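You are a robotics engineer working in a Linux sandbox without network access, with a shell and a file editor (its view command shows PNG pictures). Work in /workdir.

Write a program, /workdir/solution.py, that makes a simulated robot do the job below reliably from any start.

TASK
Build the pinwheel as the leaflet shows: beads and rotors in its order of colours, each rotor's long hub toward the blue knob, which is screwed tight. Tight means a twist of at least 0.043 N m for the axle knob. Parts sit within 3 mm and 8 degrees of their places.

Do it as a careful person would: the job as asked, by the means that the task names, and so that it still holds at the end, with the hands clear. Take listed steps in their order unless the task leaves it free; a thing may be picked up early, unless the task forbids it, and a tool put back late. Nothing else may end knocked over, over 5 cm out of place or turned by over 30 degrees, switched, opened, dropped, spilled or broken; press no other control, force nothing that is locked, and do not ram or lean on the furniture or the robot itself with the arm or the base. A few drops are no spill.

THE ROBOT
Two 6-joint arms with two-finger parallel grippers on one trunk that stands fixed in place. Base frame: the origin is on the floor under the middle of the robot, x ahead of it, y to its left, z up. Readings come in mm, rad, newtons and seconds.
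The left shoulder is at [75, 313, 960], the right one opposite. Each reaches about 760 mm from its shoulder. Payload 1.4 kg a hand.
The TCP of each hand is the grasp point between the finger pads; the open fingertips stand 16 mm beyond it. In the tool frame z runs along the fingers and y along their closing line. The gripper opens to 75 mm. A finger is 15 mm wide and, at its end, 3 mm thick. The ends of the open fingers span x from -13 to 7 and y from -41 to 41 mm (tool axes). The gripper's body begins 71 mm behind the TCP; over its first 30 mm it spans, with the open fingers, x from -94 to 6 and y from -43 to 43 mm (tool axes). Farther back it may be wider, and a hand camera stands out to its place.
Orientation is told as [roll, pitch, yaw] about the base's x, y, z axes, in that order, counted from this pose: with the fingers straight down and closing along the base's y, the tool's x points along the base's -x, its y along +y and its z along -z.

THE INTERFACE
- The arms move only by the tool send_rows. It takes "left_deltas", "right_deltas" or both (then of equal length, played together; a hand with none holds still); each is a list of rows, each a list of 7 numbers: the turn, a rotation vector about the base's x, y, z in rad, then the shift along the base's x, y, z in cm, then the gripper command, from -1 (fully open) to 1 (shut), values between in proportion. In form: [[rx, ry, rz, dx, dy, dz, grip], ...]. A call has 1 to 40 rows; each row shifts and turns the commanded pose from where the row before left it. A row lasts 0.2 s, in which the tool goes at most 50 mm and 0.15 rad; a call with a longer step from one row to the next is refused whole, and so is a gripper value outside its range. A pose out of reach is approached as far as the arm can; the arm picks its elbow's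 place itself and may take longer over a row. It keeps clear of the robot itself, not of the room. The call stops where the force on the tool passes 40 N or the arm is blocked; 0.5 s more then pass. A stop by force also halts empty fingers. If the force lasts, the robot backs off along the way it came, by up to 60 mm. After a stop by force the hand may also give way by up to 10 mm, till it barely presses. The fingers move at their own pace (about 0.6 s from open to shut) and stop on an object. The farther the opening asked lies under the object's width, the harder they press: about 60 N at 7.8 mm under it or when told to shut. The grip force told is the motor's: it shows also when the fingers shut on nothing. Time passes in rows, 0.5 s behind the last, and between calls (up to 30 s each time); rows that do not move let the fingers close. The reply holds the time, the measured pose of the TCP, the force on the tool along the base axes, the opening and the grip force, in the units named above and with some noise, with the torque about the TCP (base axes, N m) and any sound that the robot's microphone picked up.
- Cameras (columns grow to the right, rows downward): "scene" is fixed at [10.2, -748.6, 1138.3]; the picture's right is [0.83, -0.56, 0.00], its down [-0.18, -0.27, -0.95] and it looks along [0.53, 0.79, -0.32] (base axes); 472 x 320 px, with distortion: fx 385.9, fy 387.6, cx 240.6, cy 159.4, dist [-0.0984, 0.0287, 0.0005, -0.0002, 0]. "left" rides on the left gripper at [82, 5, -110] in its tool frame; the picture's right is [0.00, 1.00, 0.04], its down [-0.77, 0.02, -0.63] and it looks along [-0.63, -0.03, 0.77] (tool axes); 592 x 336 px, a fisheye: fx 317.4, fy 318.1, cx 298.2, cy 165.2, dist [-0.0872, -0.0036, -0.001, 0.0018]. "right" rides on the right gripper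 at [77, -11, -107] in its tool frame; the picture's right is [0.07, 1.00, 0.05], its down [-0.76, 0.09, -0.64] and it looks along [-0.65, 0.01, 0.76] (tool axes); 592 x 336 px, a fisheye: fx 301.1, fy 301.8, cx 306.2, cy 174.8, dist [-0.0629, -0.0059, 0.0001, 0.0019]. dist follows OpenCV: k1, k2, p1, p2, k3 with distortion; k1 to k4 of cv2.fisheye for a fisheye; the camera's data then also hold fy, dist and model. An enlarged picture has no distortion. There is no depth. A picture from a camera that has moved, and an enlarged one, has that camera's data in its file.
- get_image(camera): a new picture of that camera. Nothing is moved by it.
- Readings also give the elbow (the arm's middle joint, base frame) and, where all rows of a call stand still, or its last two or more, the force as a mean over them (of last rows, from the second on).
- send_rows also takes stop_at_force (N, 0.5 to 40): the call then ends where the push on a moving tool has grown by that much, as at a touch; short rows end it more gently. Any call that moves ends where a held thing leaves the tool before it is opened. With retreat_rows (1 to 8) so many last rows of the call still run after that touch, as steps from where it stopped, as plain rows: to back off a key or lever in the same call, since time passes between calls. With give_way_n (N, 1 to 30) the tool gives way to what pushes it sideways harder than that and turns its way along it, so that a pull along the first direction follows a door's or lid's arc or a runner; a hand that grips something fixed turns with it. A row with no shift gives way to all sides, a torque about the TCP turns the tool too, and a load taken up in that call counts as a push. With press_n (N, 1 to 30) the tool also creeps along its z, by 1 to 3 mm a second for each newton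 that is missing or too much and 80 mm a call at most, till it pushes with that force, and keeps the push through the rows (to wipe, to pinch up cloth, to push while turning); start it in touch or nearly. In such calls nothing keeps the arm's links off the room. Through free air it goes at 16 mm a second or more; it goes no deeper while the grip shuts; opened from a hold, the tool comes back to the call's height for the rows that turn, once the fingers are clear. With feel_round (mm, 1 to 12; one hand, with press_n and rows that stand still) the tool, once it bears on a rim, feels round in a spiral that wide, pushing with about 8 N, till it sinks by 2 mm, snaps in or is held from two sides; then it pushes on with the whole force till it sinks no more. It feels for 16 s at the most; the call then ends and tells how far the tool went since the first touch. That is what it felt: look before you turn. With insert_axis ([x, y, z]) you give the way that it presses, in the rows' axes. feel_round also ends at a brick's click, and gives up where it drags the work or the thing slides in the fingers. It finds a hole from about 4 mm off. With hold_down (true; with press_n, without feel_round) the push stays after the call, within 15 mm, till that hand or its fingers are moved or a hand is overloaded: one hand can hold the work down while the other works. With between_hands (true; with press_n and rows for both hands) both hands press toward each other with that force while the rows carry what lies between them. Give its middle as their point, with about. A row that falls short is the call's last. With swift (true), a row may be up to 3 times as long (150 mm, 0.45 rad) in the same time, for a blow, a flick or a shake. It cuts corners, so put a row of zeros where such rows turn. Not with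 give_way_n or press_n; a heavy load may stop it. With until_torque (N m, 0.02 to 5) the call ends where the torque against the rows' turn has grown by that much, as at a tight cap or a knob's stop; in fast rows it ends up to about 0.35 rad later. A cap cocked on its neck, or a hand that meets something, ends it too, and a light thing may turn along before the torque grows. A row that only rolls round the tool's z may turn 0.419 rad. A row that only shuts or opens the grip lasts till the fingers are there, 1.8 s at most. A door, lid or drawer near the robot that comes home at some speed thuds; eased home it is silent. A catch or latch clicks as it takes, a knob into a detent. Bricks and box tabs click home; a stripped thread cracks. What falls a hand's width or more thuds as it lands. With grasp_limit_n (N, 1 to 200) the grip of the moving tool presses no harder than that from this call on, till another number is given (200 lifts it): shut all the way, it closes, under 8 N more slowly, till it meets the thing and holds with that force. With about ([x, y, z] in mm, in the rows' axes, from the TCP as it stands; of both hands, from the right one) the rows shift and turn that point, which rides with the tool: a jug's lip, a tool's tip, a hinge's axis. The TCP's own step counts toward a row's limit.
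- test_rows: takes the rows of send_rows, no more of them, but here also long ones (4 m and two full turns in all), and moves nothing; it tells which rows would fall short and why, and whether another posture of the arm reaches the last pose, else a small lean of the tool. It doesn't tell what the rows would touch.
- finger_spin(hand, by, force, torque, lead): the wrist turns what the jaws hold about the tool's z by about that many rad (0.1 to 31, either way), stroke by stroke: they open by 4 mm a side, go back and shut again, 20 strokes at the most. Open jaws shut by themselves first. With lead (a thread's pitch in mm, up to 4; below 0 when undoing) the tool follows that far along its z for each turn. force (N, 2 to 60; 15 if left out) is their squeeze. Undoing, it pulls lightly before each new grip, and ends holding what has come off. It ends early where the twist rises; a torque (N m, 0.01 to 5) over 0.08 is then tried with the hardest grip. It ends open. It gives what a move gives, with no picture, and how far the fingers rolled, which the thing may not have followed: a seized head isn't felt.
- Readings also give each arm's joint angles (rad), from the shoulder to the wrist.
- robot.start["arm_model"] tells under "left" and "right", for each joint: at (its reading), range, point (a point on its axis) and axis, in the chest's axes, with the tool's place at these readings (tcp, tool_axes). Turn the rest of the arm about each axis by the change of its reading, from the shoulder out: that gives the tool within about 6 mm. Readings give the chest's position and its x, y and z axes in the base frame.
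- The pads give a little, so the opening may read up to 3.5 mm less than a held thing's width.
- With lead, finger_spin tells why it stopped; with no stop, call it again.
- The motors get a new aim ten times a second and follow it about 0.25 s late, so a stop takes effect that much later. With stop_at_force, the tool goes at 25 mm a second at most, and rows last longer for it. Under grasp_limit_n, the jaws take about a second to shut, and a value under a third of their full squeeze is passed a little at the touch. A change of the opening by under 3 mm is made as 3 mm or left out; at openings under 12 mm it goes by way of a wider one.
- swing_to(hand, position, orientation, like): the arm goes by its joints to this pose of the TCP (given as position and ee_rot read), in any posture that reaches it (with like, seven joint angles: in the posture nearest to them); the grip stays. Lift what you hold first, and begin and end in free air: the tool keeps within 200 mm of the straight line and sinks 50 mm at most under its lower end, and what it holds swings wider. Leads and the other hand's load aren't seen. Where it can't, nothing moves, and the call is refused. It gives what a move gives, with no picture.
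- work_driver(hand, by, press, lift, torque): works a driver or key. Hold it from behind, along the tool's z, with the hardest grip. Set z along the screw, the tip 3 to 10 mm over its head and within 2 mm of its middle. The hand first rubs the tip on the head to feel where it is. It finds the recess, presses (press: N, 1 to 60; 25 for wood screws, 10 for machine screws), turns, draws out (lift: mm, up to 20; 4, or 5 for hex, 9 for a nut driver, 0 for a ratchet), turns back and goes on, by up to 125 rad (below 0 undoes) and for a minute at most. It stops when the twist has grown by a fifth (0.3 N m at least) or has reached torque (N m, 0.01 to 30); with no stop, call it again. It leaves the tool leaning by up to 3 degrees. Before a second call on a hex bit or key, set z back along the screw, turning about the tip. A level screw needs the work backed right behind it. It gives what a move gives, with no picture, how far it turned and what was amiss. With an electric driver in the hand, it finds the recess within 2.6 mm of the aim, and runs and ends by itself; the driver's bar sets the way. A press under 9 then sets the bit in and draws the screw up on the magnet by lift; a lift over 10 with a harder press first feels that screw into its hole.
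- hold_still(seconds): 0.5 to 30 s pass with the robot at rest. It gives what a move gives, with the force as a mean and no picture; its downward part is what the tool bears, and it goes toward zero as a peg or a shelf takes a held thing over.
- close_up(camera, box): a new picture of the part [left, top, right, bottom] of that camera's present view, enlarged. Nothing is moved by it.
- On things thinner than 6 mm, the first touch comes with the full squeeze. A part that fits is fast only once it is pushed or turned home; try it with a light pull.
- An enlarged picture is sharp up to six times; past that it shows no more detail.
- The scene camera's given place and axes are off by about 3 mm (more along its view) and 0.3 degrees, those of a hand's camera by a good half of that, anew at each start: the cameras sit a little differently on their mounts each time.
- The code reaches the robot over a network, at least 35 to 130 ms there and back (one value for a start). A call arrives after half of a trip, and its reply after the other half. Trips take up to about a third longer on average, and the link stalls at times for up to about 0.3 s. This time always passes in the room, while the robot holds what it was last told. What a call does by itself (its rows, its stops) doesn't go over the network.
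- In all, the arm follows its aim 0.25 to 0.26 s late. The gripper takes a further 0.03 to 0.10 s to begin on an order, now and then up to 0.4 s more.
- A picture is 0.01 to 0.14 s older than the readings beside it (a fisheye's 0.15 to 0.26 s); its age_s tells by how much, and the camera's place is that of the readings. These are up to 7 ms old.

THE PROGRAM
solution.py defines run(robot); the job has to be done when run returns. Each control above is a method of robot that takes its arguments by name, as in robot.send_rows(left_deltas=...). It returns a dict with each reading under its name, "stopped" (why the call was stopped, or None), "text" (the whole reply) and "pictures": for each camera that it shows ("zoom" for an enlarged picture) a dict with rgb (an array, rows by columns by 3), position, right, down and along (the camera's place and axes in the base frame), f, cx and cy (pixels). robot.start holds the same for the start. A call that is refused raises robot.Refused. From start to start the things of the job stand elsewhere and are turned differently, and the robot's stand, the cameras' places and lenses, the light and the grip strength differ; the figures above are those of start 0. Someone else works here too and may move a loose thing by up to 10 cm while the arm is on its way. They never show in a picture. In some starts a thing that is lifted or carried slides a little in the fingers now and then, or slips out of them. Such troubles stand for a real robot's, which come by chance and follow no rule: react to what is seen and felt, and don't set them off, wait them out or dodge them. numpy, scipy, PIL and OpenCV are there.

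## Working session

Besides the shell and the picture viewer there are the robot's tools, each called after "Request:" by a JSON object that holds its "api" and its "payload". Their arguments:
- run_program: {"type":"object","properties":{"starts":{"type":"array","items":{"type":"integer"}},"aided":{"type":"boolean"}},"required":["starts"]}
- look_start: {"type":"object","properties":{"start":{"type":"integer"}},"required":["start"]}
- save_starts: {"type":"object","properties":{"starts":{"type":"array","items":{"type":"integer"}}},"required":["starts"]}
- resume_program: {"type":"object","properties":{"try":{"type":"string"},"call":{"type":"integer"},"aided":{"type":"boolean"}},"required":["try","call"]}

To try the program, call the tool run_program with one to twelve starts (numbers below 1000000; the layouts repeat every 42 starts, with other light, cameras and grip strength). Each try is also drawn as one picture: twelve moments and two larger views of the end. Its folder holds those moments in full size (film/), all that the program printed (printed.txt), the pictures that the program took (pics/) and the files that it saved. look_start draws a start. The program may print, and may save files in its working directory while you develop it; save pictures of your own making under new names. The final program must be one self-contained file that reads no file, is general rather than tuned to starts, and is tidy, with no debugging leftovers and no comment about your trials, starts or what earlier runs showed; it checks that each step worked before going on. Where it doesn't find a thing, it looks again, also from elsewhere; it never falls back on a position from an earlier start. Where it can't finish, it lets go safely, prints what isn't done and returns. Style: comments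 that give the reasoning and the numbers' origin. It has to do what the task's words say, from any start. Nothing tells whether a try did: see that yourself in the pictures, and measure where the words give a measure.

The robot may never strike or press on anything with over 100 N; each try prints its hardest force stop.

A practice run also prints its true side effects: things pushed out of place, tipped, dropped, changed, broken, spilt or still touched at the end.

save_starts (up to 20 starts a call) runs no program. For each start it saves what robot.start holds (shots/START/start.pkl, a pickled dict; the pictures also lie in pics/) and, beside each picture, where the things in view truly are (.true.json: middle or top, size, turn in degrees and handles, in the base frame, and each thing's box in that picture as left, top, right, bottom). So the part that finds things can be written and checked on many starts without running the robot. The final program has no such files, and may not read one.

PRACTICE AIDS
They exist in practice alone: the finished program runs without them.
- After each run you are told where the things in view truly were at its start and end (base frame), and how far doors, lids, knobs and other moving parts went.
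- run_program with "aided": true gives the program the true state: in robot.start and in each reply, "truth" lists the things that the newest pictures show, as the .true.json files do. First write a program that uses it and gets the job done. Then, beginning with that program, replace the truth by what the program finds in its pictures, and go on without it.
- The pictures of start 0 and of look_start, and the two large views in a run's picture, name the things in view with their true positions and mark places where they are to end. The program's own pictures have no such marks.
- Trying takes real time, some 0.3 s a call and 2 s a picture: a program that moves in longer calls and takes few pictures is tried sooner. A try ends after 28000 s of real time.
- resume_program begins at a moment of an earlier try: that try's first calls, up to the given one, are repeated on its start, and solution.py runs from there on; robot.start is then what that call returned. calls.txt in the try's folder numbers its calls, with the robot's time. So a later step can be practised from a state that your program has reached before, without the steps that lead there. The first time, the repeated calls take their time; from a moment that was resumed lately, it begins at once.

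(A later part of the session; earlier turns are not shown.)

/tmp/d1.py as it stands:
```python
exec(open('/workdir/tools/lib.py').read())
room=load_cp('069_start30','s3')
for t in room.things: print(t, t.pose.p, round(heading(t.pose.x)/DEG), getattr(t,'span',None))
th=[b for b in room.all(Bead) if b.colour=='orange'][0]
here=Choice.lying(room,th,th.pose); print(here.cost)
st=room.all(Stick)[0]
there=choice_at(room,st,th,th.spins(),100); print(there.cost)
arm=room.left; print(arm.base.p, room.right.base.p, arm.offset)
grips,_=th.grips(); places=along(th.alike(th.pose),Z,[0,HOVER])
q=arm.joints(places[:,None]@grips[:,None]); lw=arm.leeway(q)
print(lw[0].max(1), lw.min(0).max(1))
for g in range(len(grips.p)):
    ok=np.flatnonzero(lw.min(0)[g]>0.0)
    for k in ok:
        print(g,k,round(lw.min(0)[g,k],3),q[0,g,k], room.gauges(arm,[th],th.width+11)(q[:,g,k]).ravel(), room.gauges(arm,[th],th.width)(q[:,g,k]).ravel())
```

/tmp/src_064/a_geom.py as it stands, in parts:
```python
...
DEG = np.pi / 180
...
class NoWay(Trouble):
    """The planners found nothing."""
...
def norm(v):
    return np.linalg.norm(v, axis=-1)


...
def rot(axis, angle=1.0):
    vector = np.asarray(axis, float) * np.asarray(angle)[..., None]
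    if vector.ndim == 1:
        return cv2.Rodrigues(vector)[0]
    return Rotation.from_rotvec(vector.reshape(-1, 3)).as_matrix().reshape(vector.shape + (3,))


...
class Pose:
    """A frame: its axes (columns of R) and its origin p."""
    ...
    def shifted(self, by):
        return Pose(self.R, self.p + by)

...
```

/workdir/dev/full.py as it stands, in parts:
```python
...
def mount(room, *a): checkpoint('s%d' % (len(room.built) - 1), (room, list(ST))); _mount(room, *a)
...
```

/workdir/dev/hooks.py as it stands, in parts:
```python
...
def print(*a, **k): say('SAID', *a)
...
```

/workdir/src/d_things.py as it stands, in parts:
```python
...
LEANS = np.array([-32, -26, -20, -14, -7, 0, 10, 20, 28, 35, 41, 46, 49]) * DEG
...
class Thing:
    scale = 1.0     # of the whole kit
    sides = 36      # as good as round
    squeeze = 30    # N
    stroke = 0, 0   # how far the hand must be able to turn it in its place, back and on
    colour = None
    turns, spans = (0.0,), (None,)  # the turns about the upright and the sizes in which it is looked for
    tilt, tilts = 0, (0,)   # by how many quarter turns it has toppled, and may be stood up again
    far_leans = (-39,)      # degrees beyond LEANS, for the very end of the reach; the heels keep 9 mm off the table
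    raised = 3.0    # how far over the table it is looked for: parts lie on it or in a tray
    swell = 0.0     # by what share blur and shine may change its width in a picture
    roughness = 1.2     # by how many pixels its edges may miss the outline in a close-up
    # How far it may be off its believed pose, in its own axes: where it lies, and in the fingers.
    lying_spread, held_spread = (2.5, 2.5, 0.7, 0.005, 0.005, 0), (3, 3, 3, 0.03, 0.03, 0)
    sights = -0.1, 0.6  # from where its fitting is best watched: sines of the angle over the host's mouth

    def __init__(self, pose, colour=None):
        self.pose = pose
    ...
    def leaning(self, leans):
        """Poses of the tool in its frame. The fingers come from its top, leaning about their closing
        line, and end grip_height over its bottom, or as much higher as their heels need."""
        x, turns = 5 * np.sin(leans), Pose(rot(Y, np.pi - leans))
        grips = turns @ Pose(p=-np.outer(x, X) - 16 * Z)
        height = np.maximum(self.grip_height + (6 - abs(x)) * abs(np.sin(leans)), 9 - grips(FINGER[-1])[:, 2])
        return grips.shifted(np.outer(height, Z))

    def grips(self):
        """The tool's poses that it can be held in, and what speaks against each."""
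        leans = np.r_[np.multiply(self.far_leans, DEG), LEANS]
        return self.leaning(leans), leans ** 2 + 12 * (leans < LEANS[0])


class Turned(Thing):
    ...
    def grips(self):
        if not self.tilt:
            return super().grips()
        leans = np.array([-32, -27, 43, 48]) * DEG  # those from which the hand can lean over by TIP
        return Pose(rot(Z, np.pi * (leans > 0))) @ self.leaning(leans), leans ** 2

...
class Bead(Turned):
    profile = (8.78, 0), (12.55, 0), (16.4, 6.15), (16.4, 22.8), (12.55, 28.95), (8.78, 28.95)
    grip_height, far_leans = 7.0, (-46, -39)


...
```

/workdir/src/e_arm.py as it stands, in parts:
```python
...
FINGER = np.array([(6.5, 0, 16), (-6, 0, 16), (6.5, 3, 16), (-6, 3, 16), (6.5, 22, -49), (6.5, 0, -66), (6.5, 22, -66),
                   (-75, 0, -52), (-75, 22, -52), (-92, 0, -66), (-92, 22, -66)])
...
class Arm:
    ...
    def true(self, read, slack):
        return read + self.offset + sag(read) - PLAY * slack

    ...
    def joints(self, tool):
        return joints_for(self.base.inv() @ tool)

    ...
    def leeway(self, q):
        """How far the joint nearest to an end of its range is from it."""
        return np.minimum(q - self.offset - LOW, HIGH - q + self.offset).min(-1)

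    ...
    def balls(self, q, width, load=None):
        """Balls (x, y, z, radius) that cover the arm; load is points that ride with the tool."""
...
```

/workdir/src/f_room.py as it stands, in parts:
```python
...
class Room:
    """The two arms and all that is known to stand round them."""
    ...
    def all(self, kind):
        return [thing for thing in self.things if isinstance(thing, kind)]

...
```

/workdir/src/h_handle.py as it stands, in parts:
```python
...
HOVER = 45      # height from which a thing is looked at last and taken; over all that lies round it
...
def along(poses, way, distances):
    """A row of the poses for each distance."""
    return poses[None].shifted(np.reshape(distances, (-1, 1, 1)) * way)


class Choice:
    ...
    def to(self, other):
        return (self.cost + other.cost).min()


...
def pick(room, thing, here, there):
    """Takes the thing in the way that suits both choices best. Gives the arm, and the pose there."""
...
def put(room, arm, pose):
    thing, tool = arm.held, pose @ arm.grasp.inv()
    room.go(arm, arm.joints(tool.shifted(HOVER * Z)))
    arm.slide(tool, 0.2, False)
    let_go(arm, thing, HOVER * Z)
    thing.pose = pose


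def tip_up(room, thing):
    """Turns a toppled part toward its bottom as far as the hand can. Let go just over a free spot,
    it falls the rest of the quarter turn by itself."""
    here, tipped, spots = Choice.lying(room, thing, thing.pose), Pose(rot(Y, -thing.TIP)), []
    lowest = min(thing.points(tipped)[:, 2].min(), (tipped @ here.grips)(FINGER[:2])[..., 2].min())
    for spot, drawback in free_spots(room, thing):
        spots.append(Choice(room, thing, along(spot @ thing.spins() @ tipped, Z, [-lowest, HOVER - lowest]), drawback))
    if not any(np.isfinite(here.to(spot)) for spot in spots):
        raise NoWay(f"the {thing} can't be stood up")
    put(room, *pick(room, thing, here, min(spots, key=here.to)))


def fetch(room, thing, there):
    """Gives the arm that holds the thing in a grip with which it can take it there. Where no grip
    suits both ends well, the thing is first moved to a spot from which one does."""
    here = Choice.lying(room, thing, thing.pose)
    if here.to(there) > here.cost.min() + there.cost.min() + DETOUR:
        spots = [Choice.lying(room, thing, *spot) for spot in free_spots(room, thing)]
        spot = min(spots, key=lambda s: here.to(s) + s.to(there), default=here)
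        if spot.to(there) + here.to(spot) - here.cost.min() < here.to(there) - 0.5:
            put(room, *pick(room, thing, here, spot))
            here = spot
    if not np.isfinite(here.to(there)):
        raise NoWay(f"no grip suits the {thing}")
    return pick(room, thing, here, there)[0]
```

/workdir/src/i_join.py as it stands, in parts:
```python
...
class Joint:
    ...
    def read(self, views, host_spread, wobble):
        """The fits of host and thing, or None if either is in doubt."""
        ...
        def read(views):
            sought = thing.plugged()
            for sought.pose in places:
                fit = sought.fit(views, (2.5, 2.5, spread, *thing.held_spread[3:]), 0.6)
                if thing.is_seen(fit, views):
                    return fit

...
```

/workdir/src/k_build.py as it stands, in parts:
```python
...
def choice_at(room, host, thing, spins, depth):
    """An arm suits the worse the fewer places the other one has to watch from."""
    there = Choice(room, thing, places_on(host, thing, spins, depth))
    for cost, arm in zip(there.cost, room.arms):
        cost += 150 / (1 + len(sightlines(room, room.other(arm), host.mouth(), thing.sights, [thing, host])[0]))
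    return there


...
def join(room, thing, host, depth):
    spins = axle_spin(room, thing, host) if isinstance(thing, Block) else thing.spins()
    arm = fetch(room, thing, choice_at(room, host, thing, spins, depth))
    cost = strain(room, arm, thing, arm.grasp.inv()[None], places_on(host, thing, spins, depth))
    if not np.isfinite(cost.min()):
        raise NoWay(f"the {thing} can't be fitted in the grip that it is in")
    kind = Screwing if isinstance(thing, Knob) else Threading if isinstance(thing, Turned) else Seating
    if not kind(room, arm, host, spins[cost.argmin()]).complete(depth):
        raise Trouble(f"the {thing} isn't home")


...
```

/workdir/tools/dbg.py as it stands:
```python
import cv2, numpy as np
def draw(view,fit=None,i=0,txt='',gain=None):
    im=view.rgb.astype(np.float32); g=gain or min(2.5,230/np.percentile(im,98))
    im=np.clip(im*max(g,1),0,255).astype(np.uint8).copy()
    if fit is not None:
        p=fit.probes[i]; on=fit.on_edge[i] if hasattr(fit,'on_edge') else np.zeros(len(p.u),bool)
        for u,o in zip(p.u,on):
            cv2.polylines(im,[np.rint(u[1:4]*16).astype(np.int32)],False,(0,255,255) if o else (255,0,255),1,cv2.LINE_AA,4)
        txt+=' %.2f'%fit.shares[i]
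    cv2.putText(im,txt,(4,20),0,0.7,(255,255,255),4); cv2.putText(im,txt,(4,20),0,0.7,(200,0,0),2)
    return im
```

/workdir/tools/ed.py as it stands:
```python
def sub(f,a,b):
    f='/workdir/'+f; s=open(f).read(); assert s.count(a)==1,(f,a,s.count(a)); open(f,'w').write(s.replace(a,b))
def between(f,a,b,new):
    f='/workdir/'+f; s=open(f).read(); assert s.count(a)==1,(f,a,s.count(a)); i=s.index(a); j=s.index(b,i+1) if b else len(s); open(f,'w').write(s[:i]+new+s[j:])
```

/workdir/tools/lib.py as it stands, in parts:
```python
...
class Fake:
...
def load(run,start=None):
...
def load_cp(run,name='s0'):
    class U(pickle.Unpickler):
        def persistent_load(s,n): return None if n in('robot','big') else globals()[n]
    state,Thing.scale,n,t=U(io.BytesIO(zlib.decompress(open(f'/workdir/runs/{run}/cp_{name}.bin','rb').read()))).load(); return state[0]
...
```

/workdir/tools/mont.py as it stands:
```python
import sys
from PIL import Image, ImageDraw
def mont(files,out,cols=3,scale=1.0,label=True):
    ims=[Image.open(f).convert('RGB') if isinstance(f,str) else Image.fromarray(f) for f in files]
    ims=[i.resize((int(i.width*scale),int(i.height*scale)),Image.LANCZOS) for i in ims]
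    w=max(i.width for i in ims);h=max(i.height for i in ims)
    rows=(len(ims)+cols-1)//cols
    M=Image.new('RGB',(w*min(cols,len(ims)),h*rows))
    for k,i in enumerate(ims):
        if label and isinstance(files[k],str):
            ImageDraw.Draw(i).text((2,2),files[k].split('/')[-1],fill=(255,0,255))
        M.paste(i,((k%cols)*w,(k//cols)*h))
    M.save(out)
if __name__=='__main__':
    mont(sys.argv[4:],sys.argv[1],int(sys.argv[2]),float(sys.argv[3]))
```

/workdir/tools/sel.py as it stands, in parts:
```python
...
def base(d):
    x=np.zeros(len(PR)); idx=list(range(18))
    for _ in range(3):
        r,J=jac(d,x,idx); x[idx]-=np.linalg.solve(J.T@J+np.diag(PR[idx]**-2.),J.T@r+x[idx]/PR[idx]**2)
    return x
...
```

```bash
cd /workdir && cat > /tmp/d2.py <<'EOF'
exec(open('/workdir/tools/lib.py').read())
room=load_cp('069_start30','s3')
th=[b for b in room.all(Bead) if b.colour=='orange'][0]; arm=room.left
leans=np.array([-70,-60,-53,-46,-39,-32,-26,35,41,46,49,52,55,58])
grips=th.leaning(leans*DEG)
for L,g in zip(leans,grips):
    best=0
    for r in range(560,800,2):
        P=Pose(p=[arm.base.p[0]+r,arm.base.p[1],747.])
        pl=along(P@Pose(rot(Z,np.arange(72)*5*DEG)),Z,[0,HOVER]); q=arm.joints(pl@g); lw=arm.leeway(q).min(0)
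        if lw.max()>0.03: best=r; qq=q[0,lw.argmax()]
    b,rad=arm.balls(qq,42)
    print(L,best,qq,'tcp',g.p,'tip',g(16*Z),'lowest',(b[:,2]-rad).min()-747, 'cam', g(arm.mount.p))
EOF
python /tmp/d2.py; sed -n 1,60p tools/dry.py
```

```text
-70 608 [ 0.32  1.61  0.4   0.8  -1.2  -1.93] tcp [13.43  0.   72.88] tip [-1.61  0.   67.41] lowest 1.3448053479049804 cam [ 87.66   5.68 190.49]
-60 628 [ 0.29  1.59  0.4   0.77 -0.99 -2.03] tcp [11.69  0.   55.67] tip [-2.17  0.   47.67] lowest -0.3397459621555754 cam [ 64.38   5.68 184.39]
-53 622 [ 0.28  1.59  0.37  0.87 -0.88 -1.98] tcp [10.38  0.   42.75] tip [-2.4   0.   33.13] lowest -1.624535038439376 cam [ 46.98   5.68 176.93]
-46 616 [ 0.26  1.58  0.36  0.94 -0.76 -1.95] tcp [ 9.01  0.   29.33] tip [-2.5   0.   18.22] lowest -2.974552219367638 cam [ 28.99   5.68 166.97]
-39 626 [ 0.23  1.53  0.43  0.9  -0.62 -2.06] tcp [ 7.62  0.   23.21] tip [-2.45  0.   10.78] lowest 3.2347433509421535 cam [ 10.68   5.68 162.26]
-32 616 [ 0.21  1.48  0.44  0.98 -0.5  -2.05] tcp [ 6.23  0.   23.75] tip [-2.25  0.   10.18] lowest 7.226015456546065 cam [ -7.68   5.68 162.13]
-26 604 [ 0.19  1.42  0.53  1.01 -0.41 -2.05] tcp [ 5.04  0.   24.01] tip [-1.97  0.    9.63] lowest 7.235959239387512 cam [-23.25   5.68 160.18]
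35 638 [0.01 1.38 0.53 0.64 0.   0.  ] tcp [-6.83  0.   23.55] tip [ 2.35  0.   10.44] lowest 7.4986687431044174 cam [-139.64    5.68   64.81]
41 662 [0.01 1.4  0.54 0.5  0.   0.  ] tcp [-8.02  0.   23.01] tip [ 2.48  0.   10.94] lowest 7.4935077039313 cam [-144.42    5.68   50.17]
46 682 [0.01 1.43 0.52 0.4  0.   0.  ] tcp [-9.01  0.   22.43] tip [ 2.5   0.   11.32] lowest 7.468326441425916 cam [-147.26    5.68   37.6 ]
49 694 [0.01 1.47 0.48 0.35 0.   0.  ] tcp [-9.6   0.   22.03] tip [ 2.48  0.   11.53] lowest 7.444182428315003 cam [-148.45    5.68   29.94]
52 706 [0.01 1.51 0.42 0.32 0.   0.  ] tcp [-10.18   0.    21.58] tip [ 2.43  0.   11.73] lowest 2.3282680443862773 cam [-149.26    5.68   22.21]
55 716 [0.01 1.54 0.4  0.25 0.   0.  ] tcp [-10.76   0.    21.09] tip [ 2.35  0.   11.91] lowest -5.8557174915498535 cam [-149.68    5.68   14.44]
58 726 [0.01 1.59 0.34 0.21 0.   0.  ] tcp [-11.32   0.    20.57] tip [ 2.25  0.   12.09] lowest -14.05928500924881 cam [-149.7     5.68    6.66]
"""kinematic dry run of the planners"""
exec(open('/workdir/tools/lib.py').read())
import traceback
def layout(n, seed=0):
    T=[]
    for c in ('scene','left','right'):
        j=json.load(open(f'/workdir/shots/{n}/pics/000_{c}.true.json'))
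        for t in (j if isinstance(j,list) else j['things']):
            if not any(t['name']==o['name'] and norm(np.subtract(t['centre'],o['centre']))<8 for o in T): T.append(t)
    for f in glob.glob(f'/workdir/runs/0[34]*_start{n}/log.pkl'):
        L=pickle.load(open(f,'rb'))
        for v in L.get('views',[]):
            for t in v.get('truth') or []:
                if sum(t['name']==o['name'] for o in T)<{'large bead':3,'pinwheel rotor':3,'axle spacer':2}.get(t['name'],1) and not any(t['name']==o['name'] and norm(np.subtract(t['centre'],o['centre']))<8 for o in T): T.append(t)
    if n==29: T.append(dict(name='rotor tray',centre=[582,-369,757],yaw=-79,size=[290,290,15],foot_top_z=[750,765]))
    if n==30: T.append(dict(name='stick parts tray',centre=[498,-20,756],yaw=-102,size=[250,250,20],foot_top_z=[746,766]))
    room=Room(Fake(n)); Thing.scale=1.0
    f=[t for t in T if t['name']=='pinwheel foot'][0]
    foot=Foot(Pose(rot(Z,f['yaw']*DEG),[*f['centre'][:2],f['foot_top_z'][1]])); room.table=foot.pose.p[2]-Foot.height
    room.built=[foot]; room.things=[foot]+truth_things(room,foot,T)
    if not room.all(Leaflet):
        a,b=room.all(Tray); d=unit((a.pose.p-b.pose.p)*np.sign(a.pose.p[1]-b.pose.p[1])); R=rot(Z,heading(d)-np.pi/2)
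        room.things.append(Leaflet(Pose(R,[*foot.pose.p[:2],room.table])@Pose(p=(175,20,0))))
    for b,c in zip(room.all(Bead),('green','white','orange')): b.colour=c
    if seed:
        r=np.random.default_rng(seed*100+n); mid=Pose(p=foot.pose.p*[1,1,0])
        to=np.array([r.uniform(340,640),r.uniform(-400,200),0])
        M=Pose(rot(Z,r.uniform(-6,6)*DEG),mid.p+0.6*(to-mid.p))@mid.inv()
        for t in room.things: t.pose=M@t.pose
        foot.pose=foot.pose@Pose(rot(Z,r.uniform(0,np.pi/2)))
        for a in room.arms: a.set_errors(r.normal(size=17)*Calibration.ARM*0.8)
    return room
LOG=[]
def _send(self,aims,**o):
    self.read=self.aim=np.clip(aims[-1],LOW,HIGH); self.bias=0*self.bias
    self.width=self.opening if self.opening>0 else NEXT[0].width-1
    self.moment=-0.2*self.pose.z*(self.opening==0)
    if self.held: self.held.pose=self.pose@self.grasp
    if 'until_torque' in o: return 'torque'
Arm.send=_send; LAG*=0; PLAY*=0
Seating.push=lambda s,depth,most: s.arm.slide(s.tool(depth)) or True
NEXT=[None]; _pick=pick
def pick(room,thing,a,b):
    NEXT[0]=thing; r=_pick(room,thing,a,b); LOG.append('%s%.1f'%(r[0].side[0],a.to(b))); return r
class FV:
    screens=[]
    def amended(s,*a): return s
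def _picture(self,around=None,margin=6):
    v=FV(); v.screens=[]; v.pose=self.pose@self.mount; return v
Arm.picture=_picture
class FF: pass
def _fit(self,views,spread,wobble=0.0,**k):
    f=FF(); f.score=1; f.count=50; f.pose=self.pose; f.share=1; f.shares=[1]*len(views); f.shifts=[np.zeros(3)]*len(views); f.x=np.zeros(9); f.spread=np.zeros(9); f.views=views; return f
Stick.fit=Thing.fit=_fit; Stick.is_seen=Turned.is_seen=Thing.is_seen
def _engage(self):
    self.measure(); self.run_up(3); a=self.arc(); LOG.append('arc %d %d'%(a[0]/DEG,a[1]/DEG)); return 0.0
Screwing.engage=_engage
def steps_of(room):
    foot, stick, block, knob = (room.all(kind)[0] for kind in (Foot, Stick, Block, Knob))
    beads=room.all(Bead); rotors=sorted(room.all(Rotor),key=lambda r:-r.span); first,last=room.all(Spacer)
```

```bash
cd /workdir && cat > /tmp/d3.py <<'EOF'
exec(open('/workdir/tools/lib.py').read())
out=[]
for n in range(32):
    T=[]
    for c in ('scene','left','right'):
        j=json.load(open(f'/workdir/shots/{n}/pics/000_{c}.true.json'))
        for t in (j if isinstance(j,list) else j['things']):
            if not any(t['name']==o['name'] and norm(np.subtract(t['centre'],o['centre']))<8 for o in T): T.append(t)
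    room=Room(Fake(n))
    r=sorted([(min(norm((a.stand.p-t['centre'])[:2]) for a in room.arms),t['name'],t['centre']) for t in T if any(k in t['name'] for k in('bead','spacer','knob','wheel rotor','block','square'))])[::-1]
    out.append((r[0][0],n,[(round(a),b,c) for a,b,c in r[:3]]))
for o in sorted(out)[::-1][:14]: print(o[1:])
print(room.left.stand.p)
EOF
python /tmp/d3.py; sed -n 60,100p tools/dry.py
```

```text
(30, [(690, 'large bead', [709.0, 67.0, 761.0]), (522, 'axle knob', [421.0, -677.0, 758.0]), (487, 'axle block', [478.0, -50.0, 766.0])])
(5, [(686, 'axle knob', [745.0, -259.0, 743.0]), (533, 'pinwheel rotor', [562.0, -120.0, 754.0]), (494, 'large bead', [541.0, 414.0, 755.0])])
(6, [(642, 'large bead', [690.0, 176.0, 746.0]), (553, 'square stick', [528.0, 5.0, 747.0]), (530, 'axle knob', [570.0, -444.0, 743.0])])
(29, [(629, 'axle knob', [680.0, -407.0, 761.0]), (545, 'pinwheel rotor', [605.0, -311.0, 767.0]), (533, 'pinwheel rotor', [568.0, -461.0, 768.0])])
(0, [(627, 'large bead', [682.0, 378.0, 759.0]), (514, 'pinwheel rotor', [562.0, -191.0, 763.0]), (514, 'axle knob', [570.0, -360.0, 757.0])])
(17, [(621, 'axle knob', [678.0, -240.0, 746.0]), (558, 'pinwheel rotor', [588.0, -119.0, 752.0]), (506, 'large bead', [557.0, 394.0, 754.0])])
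(18, [(601, 'axle knob', [659.0, -249.0, 750.0]), (566, 'large bead', [614.0, 418.0, 752.0]), (537, 'pinwheel rotor', [577.0, -154.0, 755.0])])
(10, [(598, 'axle knob', [658.0, -280.0, 754.0]), (451, 'pinwheel rotor', [508.0, -251.0, 764.0]), (446, 'large bead', [495.0, 400.0, 762.0])])
(22, [(597, 'large bead', [649.0, 200.0, 754.0]), (461, 'square stick', [443.0, 43.0, 758.0]), (450, 'axle knob', [472.0, -481.0, 746.0])])
(4, [(596, 'large bead', [653.0, 364.0, 758.0]), (574, 'axle knob', [634.0, -292.0, 755.0]), (560, 'pinwheel rotor', [611.0, -199.0, 761.0])])
(7, [(593, 'axle knob', [650.0, -360.0, 753.0]), (542, 'large bead', [601.0, 277.0, 755.0]), (527, 'pinwheel rotor', [586.0, -267.0, 758.0])])
(24, [(584, 'large bead', [627.0, 160.0, 767.0]), (531, 'axle knob', [544.0, -519.0, 759.0]), (528, 'square stick', [497.0, -4.0, 766.0])])
(2, [(575, 'axle knob', [612.0, -459.0, 743.0]), (491, 'large bead', [537.0, 183.0, 751.0]), (444, 'pinwheel rotor', [504.0, -305.0, 754.0])])
(27, [(572, 'large bead', [602.0, 117.0, 759.0]), (483, 'axle block', [447.0, 11.0, 759.0]), (475, 'large bead', [503.0, 128.0, 759.0])])
[ 60.14 300.01 919.1 ]
    beads=room.all(Bead); rotors=sorted(room.all(Rotor),key=lambda r:-r.span); first,last=room.all(Spacer)
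    steps = [(stick, foot, STICK_DEPTH)]+[(bead, stick, Stick.height - STICK_DEPTH - i * Bead.height) for i, bead in enumerate(beads)]+[(block, stick, BLOCK_DEPTH)]
    depth = Block.shaft
    for thing in first, *rotors, last:
        steps += [(thing, block, depth)]; depth -= thing.height
    return steps + [(knob, block, KNOB_DEPTH)]
_r=Room.route
def _route(self,arm,goal,margin):
    try: return _r(self,arm,goal,margin)
    except NoWay:
        w=[f.name for f in traceback.extract_stack()][-5:-1]
        if 'go_to_first' in w: LOG.append('x')
        else: print('NOWAY',w,arm.side,(arm.q/DEG).round(),(goal/DEG).round(),self.gauge(arm)(np.array([arm.q,goal])).round(),'other',(self.other(arm).q/DEG).round())
        raise
Room.route=_route
def find_again(room,thing): LOG.append('AGAIN')
def feet_in_sight(*a): return []
def dry(n,seed=0,verbose=False):
    RANDOM.bit_generator.state=np.random.default_rng(seed).bit_generator.state; room=layout(n,seed); LOG.clear(); t0=time.time()
    try:
        room.unknown=[room.layer(35)]
        for a in room.arms: a.rest[0]=a.outward * np.clip((room.elbow_room(a) - 420) / 330, 0, 0.3); a.read=a.aim=a.rest.copy()
        for thing,host,depth in steps_of(room):
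            LOG.append('|'+str(thing).split()[1][:3])
            mount(room,thing,host,depth)
            if isinstance(thing,Block): thing.pose=thing.pose.nudged(RANDOM.normal([0,0,0,0,3*DEG,0],[1.5,1.5,1,0,0.5*DEG,1*DEG]))
        room.rest(); r='ok'
    except Trouble as e:
        r='FAIL %s'%e
        if verbose: traceback.print_exc()
    print(n,seed,room.things[0].pose.p[:2].round(),r,'%ds'%(time.time()-t0),' '.join(LOG),flush=True); return room
if __name__=='__main__' and len(sys.argv)>1 and sys.argv[0].endswith('dry.py'):
    for a in sys.argv[1:]: dry(*map(int,a.split(':')))
```

```bash
cd /workdir && cat > /tmp/e2.py <<'EOF'
exec(open('/workdir/tools/ed.py').read())
f='src/d_things.py'
sub(f,"    far_leans = (-39,)      # degrees beyond LEANS, for the very end of the reach; the heels keep 9 mm off the table\n",
      "    far_leans = (51,)       # degrees, past the end of LEANS; each degree adds 4 mm to the reach\n")
sub(f,"""        line, and end grip_height over its bottom, or as much higher as their heels need.\"\"\"
        x, turns = 5 * np.sin(leans), Pose(rot(Y, np.pi - leans))
        grips = turns @ Pose(p=-np.outer(x, X) - 16 * Z)
        height = np.maximum(self.grip_height + (6 - abs(x)) * abs(np.sin(leans)), 9 - grips(FINGER[-1])[:, 2])
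        return grips.shifted(np.outer(height, Z))
""","""        line, and end grip_height over its bottom; in far leans higher, to keep the camera off the table.\"\"\"
        x = 5 * np.sin(leans)
        height = self.grip_height + (6 - abs(x)) * abs(np.sin(leans)) + 1.7 * np.maximum(leans - LEANS[-1], 0) / DEG
        return Pose(rot(Y, np.pi - leans), np.outer(height, Z)) @ Pose(p=-np.outer(x, X) - 16 * Z)
""")
sub(f,"""        leans = np.r_[np.multiply(self.far_leans, DEG), LEANS]
        return self.leaning(leans), leans ** 2 + 12 * (leans < LEANS[0])""",
"""        leans = np.r_[LEANS, np.multiply(self.far_leans, DEG)]
        return self.leaning(leans), leans ** 2 + 6 * (leans > LEANS[-1])""")
sub(f,"7.0, (-46, -39)","7.0, (51, 53, 55)")
EOF
python /tmp/e2.py; python /tmp/d1.py | tail -32; grep -n "grips" /tmp/src_064/d_things.py; sed -n '/def grips/,/^class/p' /tmp/src_064/d_things.py | head -12
```

```text
wooden sticktray [494.31 -24.23 746.56] -13 137.0714697985305
wooden stick [ 491.77 -298.11  753.35] -97 None
green bead [ 491.96 -298.13  776.4 ] -7 None
white bead [ 492.2  -298.15  804.57] -7 None
orange bead [708.71  57.61 747.53] 0 None
brown block [430.21 -35.21 752.44] -25 None
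yellow spacer [428.03  28.2  750.51] 0 None
yellow spacer [387.44 -29.22 751.1 ] 0 None
wooden tray [ 347.52 -542.29  746.32] -16 139.11086193244589
green rotor [ 303.32 -442.31  752.36] 10 38.0
white rotor [ 302.25 -589.59  752.5 ] 55 52.5
orange rotor [ 428.3  -501.02  752.82] 5 52.5
blue knob [ 410.52 -682.74  753.16] 0 None
[[ inf  inf  inf  inf  inf  inf  inf  inf  inf  inf  inf  inf  inf 6.   5.29 4.99]
 [ inf  inf  inf  inf  inf  inf  inf  inf  inf  inf  inf  inf  inf  inf  inf  inf]]
[[ inf  inf  inf  inf  inf  inf  inf  inf  inf  inf  inf  inf  inf  inf  inf  inf]
 [2.37 2.47 2.49 2.92 3.32 9.32 3.6  2.34 2.03 1.99 2.25 2.7  2.19 5.1  5.11 5.1 ]]
[ 56.17 300.52 919.28] [  63.41 -300.12  918.85] [ 0.    0.01 -0.01 -0.02 -0.   -0.04]
[-0.05 -0.05 -0.05 -0.05 -0.05 -0.05 -0.05 -0.05 -0.05 -0.05 -0.05 -0.05  0.11  0.32  0.44  0.54] [-0.05 -0.05 -0.05 -0.05 -0.05 -0.05 -0.05 -0.05 -0.05 -0.05 -0.05 -0.05 -0.05  0.28  0.42  0.52]
13 33 0.215 [-0.31  1.43  0.55  0.29 -0.16  0.12] [15.95 60.95 14.42 39.31] [15.95 60.95 15.48 39.31]
13 34 0.277 [-0.35  1.41  0.6   0.25  0.   -0.01] [15.96 60.96 -3.66 39.32] [15.96 60.96 -3.66 39.32]
13 35 0.201 [-0.38  1.44  0.54  0.3   0.16 -0.14] [15.97 60.97 -5.67 39.33] [15.97 60.97 -5.67 39.33]
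14 0 0.157 [-0.42  1.46  0.5   0.31  0.33 -0.27] [13.94 58.94 11.83 37.3 ] [13.94 58.94 11.83 37.3 ]
14 32 0.19 [-0.28  1.45  0.53  0.29 -0.32  0.25] [13.91 58.91 17.01 45.17] [13.91 58.91 17.01 45.17]
14 33 0.372 [-0.31  1.37  0.69  0.18 -0.16  0.12] [13.91 58.91 17.01 37.27] [13.91 58.91 17.01 37.27]
14 34 0.415 [-0.35  1.35  0.73  0.15  0.   -0.01] [13.92 58.92 -3.62 37.27] [13.92 58.92 -3.62 37.27]
14 35 0.363 [-0.38  1.38  0.68  0.18  0.17 -0.14] [13.93 58.93 -7.72 37.28] [13.93 58.93 -7.72 37.28]
15 0 0.329 [-0.42  1.39  0.65  0.2   0.34 -0.26] [11.88 56.88 11.88 35.24] [11.88 56.88 11.88 35.24]
15 32 0.349 [-0.28  1.39  0.66  0.18 -0.34  0.24] [11.85 56.85 19.57 48.19] [11.85 56.85 19.57 48.19]
15 33 0.483 [-0.31  1.33  0.79  0.08 -0.17  0.11] [11.85 56.85 19.58 35.21] [11.85 56.85 19.57 35.21]
15 34 0.518 [-0.35  1.31  0.82  0.06  0.   -0.01] [11.86 56.86 -3.59 35.21] [11.86 56.86 -3.59 35.21]
15 35 0.475 [-0.38  1.33  0.78  0.09  0.18 -0.13] [11.87 56.87 -9.78 35.22] [11.87 56.87 -9.78 35.22]
147:    def grips(self):
152:        grips = Pose(rot(Y, np.pi - LEANS), np.outer(height, Z)) @ Pose(p=-np.outer(x, X) - 16 * Z)
153:        return grips, LEANS ** 2
277:    def grips(self):
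330:    def grips(self):
332:        grips, costs = super().grips()
334:        return Pose(rot(Z, np.repeat([0, np.pi], len(costs)))) @ grips[twice], costs[twice]
    def grips(self):
        """Poses of the tool in its frame, and what speaks against each. The fingers come from its
        top, leaning about their closing line, and end grip_height over its bottom."""
        x = 5 * np.sin(LEANS)
        height = self.grip_height + (6 - abs(x)) * abs(np.sin(LEANS))
        grips = Pose(rot(Y, np.pi - LEANS), np.outer(height, Z)) @ Pose(p=-np.outer(x, X) - 16 * Z)
        return grips, LEANS ** 2


class Turned(Thing):
    def grips(self):
        """Across its x side, with the camera toward either end; the fingers stop short of its far side."""
```

```bash
cd /workdir && grep -v "glance\|deep\|measured\|push" runs/069_start22/log.txt | tail -40 | cut -c1-200; echo; grep -v "glance\|deep\|measured\|push\|stroke" runs/069_start21/log.txt | tail -42 | cut -c1-200; cat src/j_survey.py
```

```text
[500 1140] SAID the yellow spacer can't be stood up; starting that step afresh
[512 1164]   lying yellow spacer 1 1 {0: '0.16/0.15', 1: '0.94/0.76'}
[514 1169]   lying yellow spacer 2 1 {0: '0.20/0.12', 1: '0.93/0.76'}
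[514 1169] found again yellow spacer tilt 1 [259.1 -67.1 741. ] z[ -0.  -0. 100.] was [258.4 -66.8 741.2] z[ -0.  -0. 100.]
[514 1169] SAID the yellow spacer can't be stood up; starting that step afresh
[526 1195]   lying yellow spacer 1 1 {0: '0.27/0.17', 1: '0.92/0.75'}
[528 1201]   lying yellow spacer 2 1 {0: '0.22/0.12', 1: '0.95/0.77'}
[528 1201] found again yellow spacer tilt 1 [259.2 -66.4 740.7] z[ -0.  -0. 100.] was [259.1 -67.1 741. ] z[ -0.  -0. 100.]
[528 1201] SAID the yellow spacer can't be stood up; starting that step afresh
[540 1226]   lying yellow spacer 1 1 {0: '0.14/0.14', 1: '0.94/0.76'}
[542 1232]   lying yellow spacer 2 1 {0: '0.19/0.12', 1: '0.87/0.73'}
[542 1232] found again yellow spacer tilt 1 [258.9 -66.7 740.6] z[ -0.  -0. 100.] was [259.2 -66.4 740.7] z[ -0.  -0. 100.]
[542 1232] SAID the yellow spacer can't be stood up; starting that step afresh
[554 1257]   lying yellow spacer 1 1 {0: '0.14/0.16', 1: '0.92/0.74'}
[556 1264]   lying yellow spacer 2 1 {0: '0.16/0.14', 1: '0.94/0.77'}
[556 1264] found again yellow spacer tilt 1 [258.4 -65.8 740. ] z[ -0.  -0. 100.] was [258.9 -66.7 740.6] z[ -0.  -0. 100.]
[556 1264] SAID the yellow spacer can't be stood up; starting that step afresh
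[568 1289]   lying yellow spacer 1 1 {0: '0.18/0.16', 1: '0.92/0.76'}
[570 1295]   lying yellow spacer 2 1 {0: '0.14/0.11', 1: '0.86/0.73'}
[570 1295] found again yellow spacer tilt 1 [259.  -66.5 740.9] z[ -0.  -0. 100.] was [258.4 -65.8 740. ] z[ -0.  -0. 100.]
[570 1295] SAID the yellow spacer can't be stood up; starting that step afresh
[582 1321]   lying yellow spacer 1 1 {0: '0.22/0.18', 1: '0.98/0.77'}
[584 1326]   lying yellow spacer 2 1 {0: '0.17/0.16', 1: '0.84/0.71'}
[584 1326] found again yellow spacer tilt 1 [258.4 -67.2 741.1] z[ -0.   0. 100.] was [259.  -66.5 740.9] z[ -0.  -0. 100.]
[584 1326] Traceback (most recent call last):
  File "solution.py", line 2599, in build
    if not BLOB: return _build(room)
                        ~~~~~~^^^^^^
  File "solution.py", line 2406, in build
    mount(room, *next(step for step in plan if step[0] not in room.built))
    ~~~~~^^^^^^^^^^^^^^^^^^^^^^^^^^^^^^^^^^^^^^^^^^^^^^^^^^^^^^^^^^^^^^^^^
  File "solution.py", line 2593, in mount
    def mount(room, *a): checkpoint('s%d' % (len(room.built) - 1), (room, list(ST))); _mount(room, *a)
                                                                                      ~~~~~~^^^^^^^^^^
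  File "solution.py", line 2376, in mount
    raise Trouble(f"the {thing} couldn't be fitted")
<run_path>.Trouble: the yellow spacer couldn't be fitted

[584 1326] SAID The pinwheel isn't finished: the yellow spacer couldn't be fitted. Fitted so far: wooden stick, green bead, white bead, orange bead, brown block; all other parts are still to be fitted
[585 1333] real 1531 s, cpu 128 s

[670 1494] found again yellow spacer tilt 0 [ 522.1 -252.1  742.7] z[ -1.   0. 100.] was [ 521.5 -258.6  748.9] z[-18.  95.  26.]
[679 1508] picked yellow spacer right [ 5.8  0.  18.2] [-0.5 -0.  -0.8] w 13.6 15.7 cost 5.3
[696 1539]      stir
[726 1593]   inspected yellow spacer 19.4 [ -1.    1.6 -19.4] want 19.3
[726 1593] CHECKPOINT s10
[734 1609] picked blue knob right [ 3.9  0.  18.4] [-0.3  0.  -0.9] w 24.4 26.4 cost 4.8
[736 1619] DROP blue knob [397.1 103.1 923.1] [-1.   0.1 -0. ]
[737 1620] TEXT heard: thud
[739 1623] SAID the blue knob slipped out of the fingers; starting that step afresh
[752 1651]   lying blue knob 1 2 {0: '0.97/0.80', 2: '0.98/0.83', 1: '0.88/0.53'}
[754 1658]   lying blue knob 2 2 {0: '0.99/0.80', 2: '0.97/0.80', 1: '0.52/0.37'}
[754 1658] found again blue knob tilt 2 [461.8 149.7 738.2] z[ -0.   1. 100.] was [397.1 102.4 922.4] z[-99.  13.  -5.]
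[762 1680] picked blue knob left [ 7.4 -0.  17.4] [-0.7 -0.  -0.7] w 24.0 26.4 cost 2.6
[777 1715]   lying blue knob 1 1 {0: '0.50/0.39', 2: '0.52/0.39', 1: '0.81/0.68'}
[779 1721]   lying blue knob 2 1 {0: '0.43/0.32', 2: '0.32/0.26', 1: '0.90/0.70'}
[779 1721] found again blue knob tilt 1 [344.6 368.3 743.2] z[ -2.   6. 100.] was [348.  351.4 756.9] z[-29.  92.  26.]
[783 1732] SAID the blue knob isn't where it was; starting that step afresh
[793 1755]   lying blue knob 1 1 {0: '0.59/0.42', 2: '0.28/0.28', 1: '1.00/0.80'}
[795 1760]   lying blue knob 2 1 {0: '0.49/0.38', 2: '0.32/0.27', 1: '1.00/0.80'}
[795 1760] found again blue knob tilt 1 [345.2 368.3 743.9] z[ -3.   7. 100.] was [344.6 368.3 743.2] z[ -2.   6. 100.]
[799 1772] SAID the blue knob isn't where it was; starting that step afresh
[809 1789]   lying blue knob 1 1 {0: '0.53/0.42', 2: '0.37/0.29', 1: '0.94/0.65'}
[811 1794]   lying blue knob 2 1 {0: '0.32/0.29', 2: '0.31/0.27', 1: '1.00/0.79'}
[811 1794] found again blue knob tilt 1 [344.5 367.6 744.5] z[ -3.   7. 100.] was [345.2 368.3 743.9] z[ -3.   7. 100.]
[821 1814] picked blue knob left [ 6.1  0.  19. ] [-0.5  0.  -0.9] w 24.4 26.4 cost 1.0
[839 1859] found again blue knob tilt 0 [ 424.4 -150.8  743.3] z[  0.   0. 100.] was [ 434.2 -155.1  750. ] z[-95.  20.  26.]
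[846 1871] picked blue knob right [ 3.1  0.  18.3] [-0.3  0.  -0.9] w 24.8 26.4 cost 4.4
[865 1902]      stir
[872 1920]   drawn 11.5
[906 2099] OFF THE KNOB
[916 2115]   inspected blue knob 4.3 [ 1.1 -0.3 -4.3] want 5.8
[946 2253]   resistance -42 at 67 d 7.4
[949 2272] STOPPED stopped in row 25 (right hand): the torque grew by the amount asked; the co
[953 2280]   resistance 125 at 43 d 7.8
[956 2291] STOPPED stopped in row 5 (right hand): the torque grew by the amount asked; the com
[958 2296] TEXT right hand out of reach, approached as far as the arm can: row 1 (row 1: the arm can't take that pose from this posture; short by 0.0 mm and 0.052 rad
[960 2303]   resistance 134 at -46 d 8.0
[963 2310] STOPPED stopped in row 6 (right hand): the torque grew by the amount asked; the com
[967 2322]   resistance 162 at -46 d 8.0
[973 2335]   inspected blue knob 8.1 [-2.   0.5 -8.1] want 9.6
[973 2335] SAID The pinwheel is built and its knob is tight.
[974 2342] real 3488 s, cpu 163 s


# ---------------------------------------------------------------- finding things

def overview(room, arm, low, high):
    """Pictures that between them show that part of the table, from near and from above where the arm can."""
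    points = RANDOM.uniform([*low, room.table + 10], [*high, room.table + 10], (250, 3))
    q = RANDOM.uniform([-1.3, -0.4, 0.9, 0.7, -0.6, -1.9], [1.3, 1.0, 2.0, 1.45, 0.6, 1.9], (2500, 6))
    q = q[np.abs((arm.tool(q) @ arm.mount).p[:, 2] - room.table - 340) < 70]
    q = q[room.gauge(arm)(q) > 35]
    camera = arm.tool(q) @ arm.mount
    seen = camera.inv()(points)
    shown = arm.sees(seen, 20) & (unit(seen)[..., 2] > 0.65)
    # A spot is shown the better the more pixels it gets; 1 is straight down from 400 mm.
    quality = shown * np.minimum(400 ** 2 * (camera.p[:, 2:] - room.table) / norm(seen) ** 3, 1)
    need, stops, views = np.ones(len(points)), [], []
    while len(stops) < 7 and (need ** 2).mean() > 0.015:
        best = (quality @ need ** 2).argmax()
        need *= 1 - 0.75 * quality[best]
        stops.append(q[best])
        quality[best] = 0
    while stops:
        if room.go_to_first(arm, [stops.pop(int(norm(stops - arm.q).argmin()))]) is not None:
            views.append(room.picture(arm, without=room.things))
    return views


def side_of(room, arm):
    """Two corners of the arm's side of the table, from the foot to the end of its reach."""
    x, y, _ = room.all(Foot)[0].pose.p
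    out = y + arm.outward * 620
    return np.array([(170, min(y, out)), (x + 310, max(y, out))])


def try_places(room, thing, flat, count):
    """The free places at which the map shows the thing best; it is given the size seen there."""
    found = []
    for span in thing.spans:
        thing.span = span
        found += [(score, span, pose) for score, pose in flat.matches(thing.marks(), thing.turns, room.table + thing.raised)]
    others = Solids([s for t in room.things if t is not thing and not isinstance(t, Tray) for s in t.solids()])
    found = [f for f in sorted(found, key=lambda f: -f[0]) if f[0] > 0.3 and others.distance(f[2].p + [4 * Z, 10 * Z]).min() > 0
             and (thing.raised or room.floor(f[2].p) == room.table)]
    for _, thing.span, pose in found[:count]:
        yield Pose(pose.R, [*pose.p[:2], room.floor(pose.p) if thing.raised else room.table])


def find_large(room, thing, flat):
    """For things that the overview shows well enough."""
    for thing.pose in try_places(room, thing, flat, 4):
        fit = thing.fit(flat.views[-7:], thing.lying_spread, 1.0)
        if fit.share > 0.6:
            thing.pose, thing.span = fit.pose, thing.span and thing.span * (1 + fit.x[6])
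            return True
    return False


def fit_lying(thing, place, views):
    """Gives the thing the best of the ways that it may lie in at this place, and tells the place that
    this implies; None if it isn't seen in any. Upright is far the likeliest, so a good fit settles it."""
    fits = []
    for thing.tilt in thing.tilts:
        for lie in thing.lies():
            thing.pose = place @ lie
            fit = thing.fit(views, np.multiply(thing.lying_spread, 2), 0.7)
            if thing.is_seen(fit, views):
                fits.append((fit, lie, thing.tilt))
        if any(fit.share > 0.85 and not tilt for fit, _, tilt in fits):
            break
    if not fits:
        thing.tilt = 0
        return None
    fit, lie, thing.tilt = max(fits, key=lambda entry: entry[0].score)
    thing.pose, found = fit.pose, fit.pose @ lie.inv()
    return Pose(rot(Z, heading(found.x)), [*found.p[:2], place.p[2]])


def find_part(room, arm, thing, flat):
    """A place counts if the part's outline fits close-ups from two sides."""
    for place in try_places(room, thing, flat, 4):
        thing.pose = place @ thing.lies()[0]
        views, back, focus = [], heading(arm.stand.p - place.p), thing.focus()
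        for side in (-1, 1):
            if not room.look_from(arm, focus, direction(back + side, 62 * DEG), 0.25, 190, room.all(Tray) + [thing]):
                break
            views.append(room.picture(arm, focus, [thing], 25))
            place = fit_lying(thing, place, views)
            if place is None:
                break
        else:
            thing.spans = [thing.span]
            return True
    return False


def survey(room):
    """Each arm looks over its own side, first for what belongs there, and then for whatever is
    still missing. Large things come first, since bits of them may look like the small ones."""
    colours = "green", "white", "orange"
    left = [Leaflet(Pose()), StickTray(Pose()), Stick(Pose()), *(Bead(Pose(), c) for c in colours), Block(Pose()),
            Spacer(Pose()), Spacer(Pose())]
    right = [left[0], Tray(Pose()), *(Rotor(Pose(), c) for c in colours), Knob(Pose())]
    views = []
    for arm, wanted in zip(room.arms * 3, [left, right] + [left + right[2:], right + left[2:]] * 2):
        wanted = [thing for thing in wanted if thing not in room.things]
        if not wanted:
            continue
        room.make_way(arm)
        low, high = side_of(room, arm)
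        fine = Map(overview(room, arm, low, high), low, high, 2)
        views += fine.views
        coarse = Map(views, low - (0, 250), high + (0, 250), 4)
        for thing in wanted:
            if find_part(room, arm, thing, fine) if thing.raised else find_large(room, thing, coarse):
                room.things.append(thing)
            if room.all(Leaflet):
                room.unknown = [room.layer(35)]
    missing = [str(thing) for thing in left + right[1:] if thing not in room.things]
    if missing:
        raise Trouble("not found: " + ", ".join(missing))


def find_again(room, thing):
    """Looks round the place where it was, and then over the whole table."""
    near = min(room.arms, key=lambda arm: norm(arm.stand.p - thing.pose.p))
    was, middle, unknown = thing.pose, thing.points().mean(0)[:2], room.unknown
    room.unknown = unknown + thing.solids()     # it may still be there after all
    for arm, bounds in [(near, (middle - 190, middle + 190))] + [(arm, side_of(room, arm)) for arm in (near, room.other(near))]:
        room.make_way(arm)
        if find_part(room, arm, thing, Map(overview(room, arm, *bounds), *bounds, 2)):
            room.unknown = unknown
            return
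    thing.pose = was
    raise Trouble(f"the {thing} is nowhere to be seen")


def read_leaflet(room):
    """The colours of the beads from the bottom up, and of the rotors from the block outward."""
    leaflet = room.all(Leaflet)[0]
    spots = leaflet.on_sheet(Leaflet.beads + Leaflet.rotors, leaflet.pose)
    for arm in room.arms * 2:
        room.make_way(arm)
        if not room.look_from(arm, spots, (leaflet.pose @ leaflet.sheet).z, 0.25, 350, [leaflet], 30):
            continue
        pose = leaflet.fit([room.picture(arm, without=[leaflet])], leaflet.lying_spread).pose
        view, orders = room.picture(arm, spots, margin=25), []
        for places, radius in ((Leaflet.beads, 2.5), (Leaflet.rotors, 4)):
            patches = [leaflet.on_sheet(place + ring(radius, 0)[:, :2], pose) for place in places]
            # Of the three colours, green is the least red and orange the most, by over 0.25 each.
            red = colour_axes(view.sample(view.project(patches)))[..., 1].mean(1)
            if np.diff(np.sort(red)).min() > 0.12:
                orders.append([("green", "white", "orange")[rank] for rank in red.argsort().argsort()])
        if len(orders) == 2:
            return orders
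    raise Trouble("the leaflet can't be read")
```

```bash
cd /workdir && cat > /tmp/e3.py <<'EOF'
exec(open('/workdir/tools/ed.py').read())
f='src/h_handle.py'
sub(f,"""    if not any(np.isfinite(here.to(spot)) for spot in spots):
        raise NoWay(f"the {thing} can't be stood up")
    put(room, *pick(room, thing, here, min(spots, key=here.to)))
""","""    if not spots:
        raise NoWay(f"no place to stand the {thing} up")
    put(room, *fetch(room, thing, min(spots, key=lambda spot: (here.to(spot), spot.cost.min()))))
""")
sub(f,"""    \"\"\"Gives the arm that holds the thing in a grip with which it can take it there. Where no grip
    suits both ends well, the thing is first moved to a spot from which one does.\"\"\"""",
"""    \"\"\"Like pick; but where no grip suits both ends well, the thing is first moved to a spot from
    which one does.\"\"\"""")
sub(f,"return pick(room, thing, here, there)[0]","return pick(room, thing, here, there)")
s=open(f).read(); a=s.index('def tip_up'); b=s.index('def fetch')
open(f,'w').write(s[:a]+s[b:].rstrip('\n')+'\n\n\n'+s[a:b].rstrip('\n')+'\n')
sub('src/k_build.py',"arm = fetch(room, thing, choice_at(room, host, thing, spins, depth))","arm, _ = fetch(room, thing, choice_at(room, host, thing, spins, depth))")
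sub('src/d_things.py',"        leans = np.array([-32, -27, 43, 48]) * DEG  # those from which the hand can lean over by TIP\n",
"        leans = np.array([-32, -27, -7, 0, 10, 20, 43, 48]) * DEG   # from the outer four the hand can lean over by TIP\n")
EOF
python /tmp/e3.py; tail -32 src/h_handle.py; ls runs/069_start21/f17[2-7]*; grep -n "DROP\|found again" runs/069_start22/log.txt | head -12; sed -n '/def pp/,+3p' dev/hooks.py
```

```text
    thing, tool = arm.held, pose @ arm.grasp.inv()
    room.go(arm, arm.joints(tool.shifted(HOVER * Z)))
    arm.slide(tool, 0.2, False)
    let_go(arm, thing, HOVER * Z)
    thing.pose = pose


def fetch(room, thing, there):
    """Like pick; but where no grip suits both ends well, the thing is first moved to a spot from
    which one does."""
    here = Choice.lying(room, thing, thing.pose)
    if here.to(there) > here.cost.min() + there.cost.min() + DETOUR:
        spots = [Choice.lying(room, thing, *spot) for spot in free_spots(room, thing)]
        spot = min(spots, key=lambda s: here.to(s) + s.to(there), default=here)
        if spot.to(there) + here.to(spot) - here.cost.min() < here.to(there) - 0.5:
            put(room, *pick(room, thing, here, spot))
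            here = spot
    if not np.isfinite(here.to(there)):
        raise NoWay(f"no grip suits the {thing}")
    return pick(room, thing, here, there)


def tip_up(room, thing):
    """Turns a toppled part toward its bottom as far as the hand can. Let go just over a free spot,
    it falls the rest of the quarter turn by itself."""
    here, tipped, spots = Choice.lying(room, thing, thing.pose), Pose(rot(Y, -thing.TIP)), []
    lowest = min(thing.points(tipped)[:, 2].min(), (tipped @ here.grips)(FINGER[:2])[..., 2].min())
    for spot, drawback in free_spots(room, thing):
        spots.append(Choice(room, thing, along(spot @ thing.spins() @ tipped, Z, [-lowest, HOVER - lowest]), drawback))
    if not spots:
        raise NoWay(f"no place to stand the {thing} up")
    put(room, *fetch(room, thing, min(spots, key=lambda spot: (here.to(spot), spot.cost.min()))))
12:[198  444] DROP green bead [297.9 261.6 783.4] [-0. -0.  1.]
16:[214  481] found again green bead tilt 1 [259.8 255.  740.8] z[ -0.  -0. 100.] was [297.7 261.5 784.1] z[ -0.  -0. 100.]
18:[238  537] found again green bead tilt 0 [ 290.8 -132.8  740.6] z[ -0.  -0. 100.] was [ 294.7 -146.7  755.4] z[-37.  89.  26.]
26:[281  640] DROP white bead [464.2 224.1 824.5] [ 0.1 -0.8  0.6]
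32:[318  720] found again white bead tilt 0 [458.  221.2 746. ] z[  0.  -1. 100.] was [463.5 225.7 824.4] z[ 16. -81.  57.]
52:[440  989] DROP yellow spacer [376.2  -1.5 927.7] [-0.3  1.  -0. ]
57:[458 1032] found again yellow spacer tilt 1 [258.2 -67.3 741.2] z[ -0.   0. 100.] was [377.2  -1.6 930.7] z[-27.  96.  -4.]
61:[472 1068] found again yellow spacer tilt 1 [258.2 -66.8 740.9] z[ -0.  -0. 100.] was [258.2 -67.3 741.2] z[ -0.   0. 100.]
65:[486 1105] found again yellow spacer tilt 1 [259.1 -67.3 741.4] z[ -0.  -0. 100.] was [258.2 -66.8 740.9] z[ -0.  -0. 100.]
69:[500 1140] found again yellow spacer tilt 1 [258.4 -66.8 741.2] z[ -0.  -0. 100.] was [259.1 -67.3 741.4] z[ -0.  -0. 100.]
73:[514 1169] found again yellow spacer tilt 1 [259.1 -67.1 741. ] z[ -0.  -0. 100.] was [258.4 -66.8 741.2] z[ -0.  -0. 100.]
77:[528 1201] found again yellow spacer tilt 1 [259.2 -66.4 740.7] z[ -0.  -0. 100.] was [259.1 -67.1 741. ] z[ -0.  -0. 100.]
def pp(pose): return '%s z%s' % (pose.p, (pose.z * 100).round())
def dd(a, b): d = a.step_to(b); return '%s %s' % (d[:3], d[3:] / DEG)

import io, base64, zlibls: cannot access 'runs/069_start21/f17[2-7]*': No such file or directory
```

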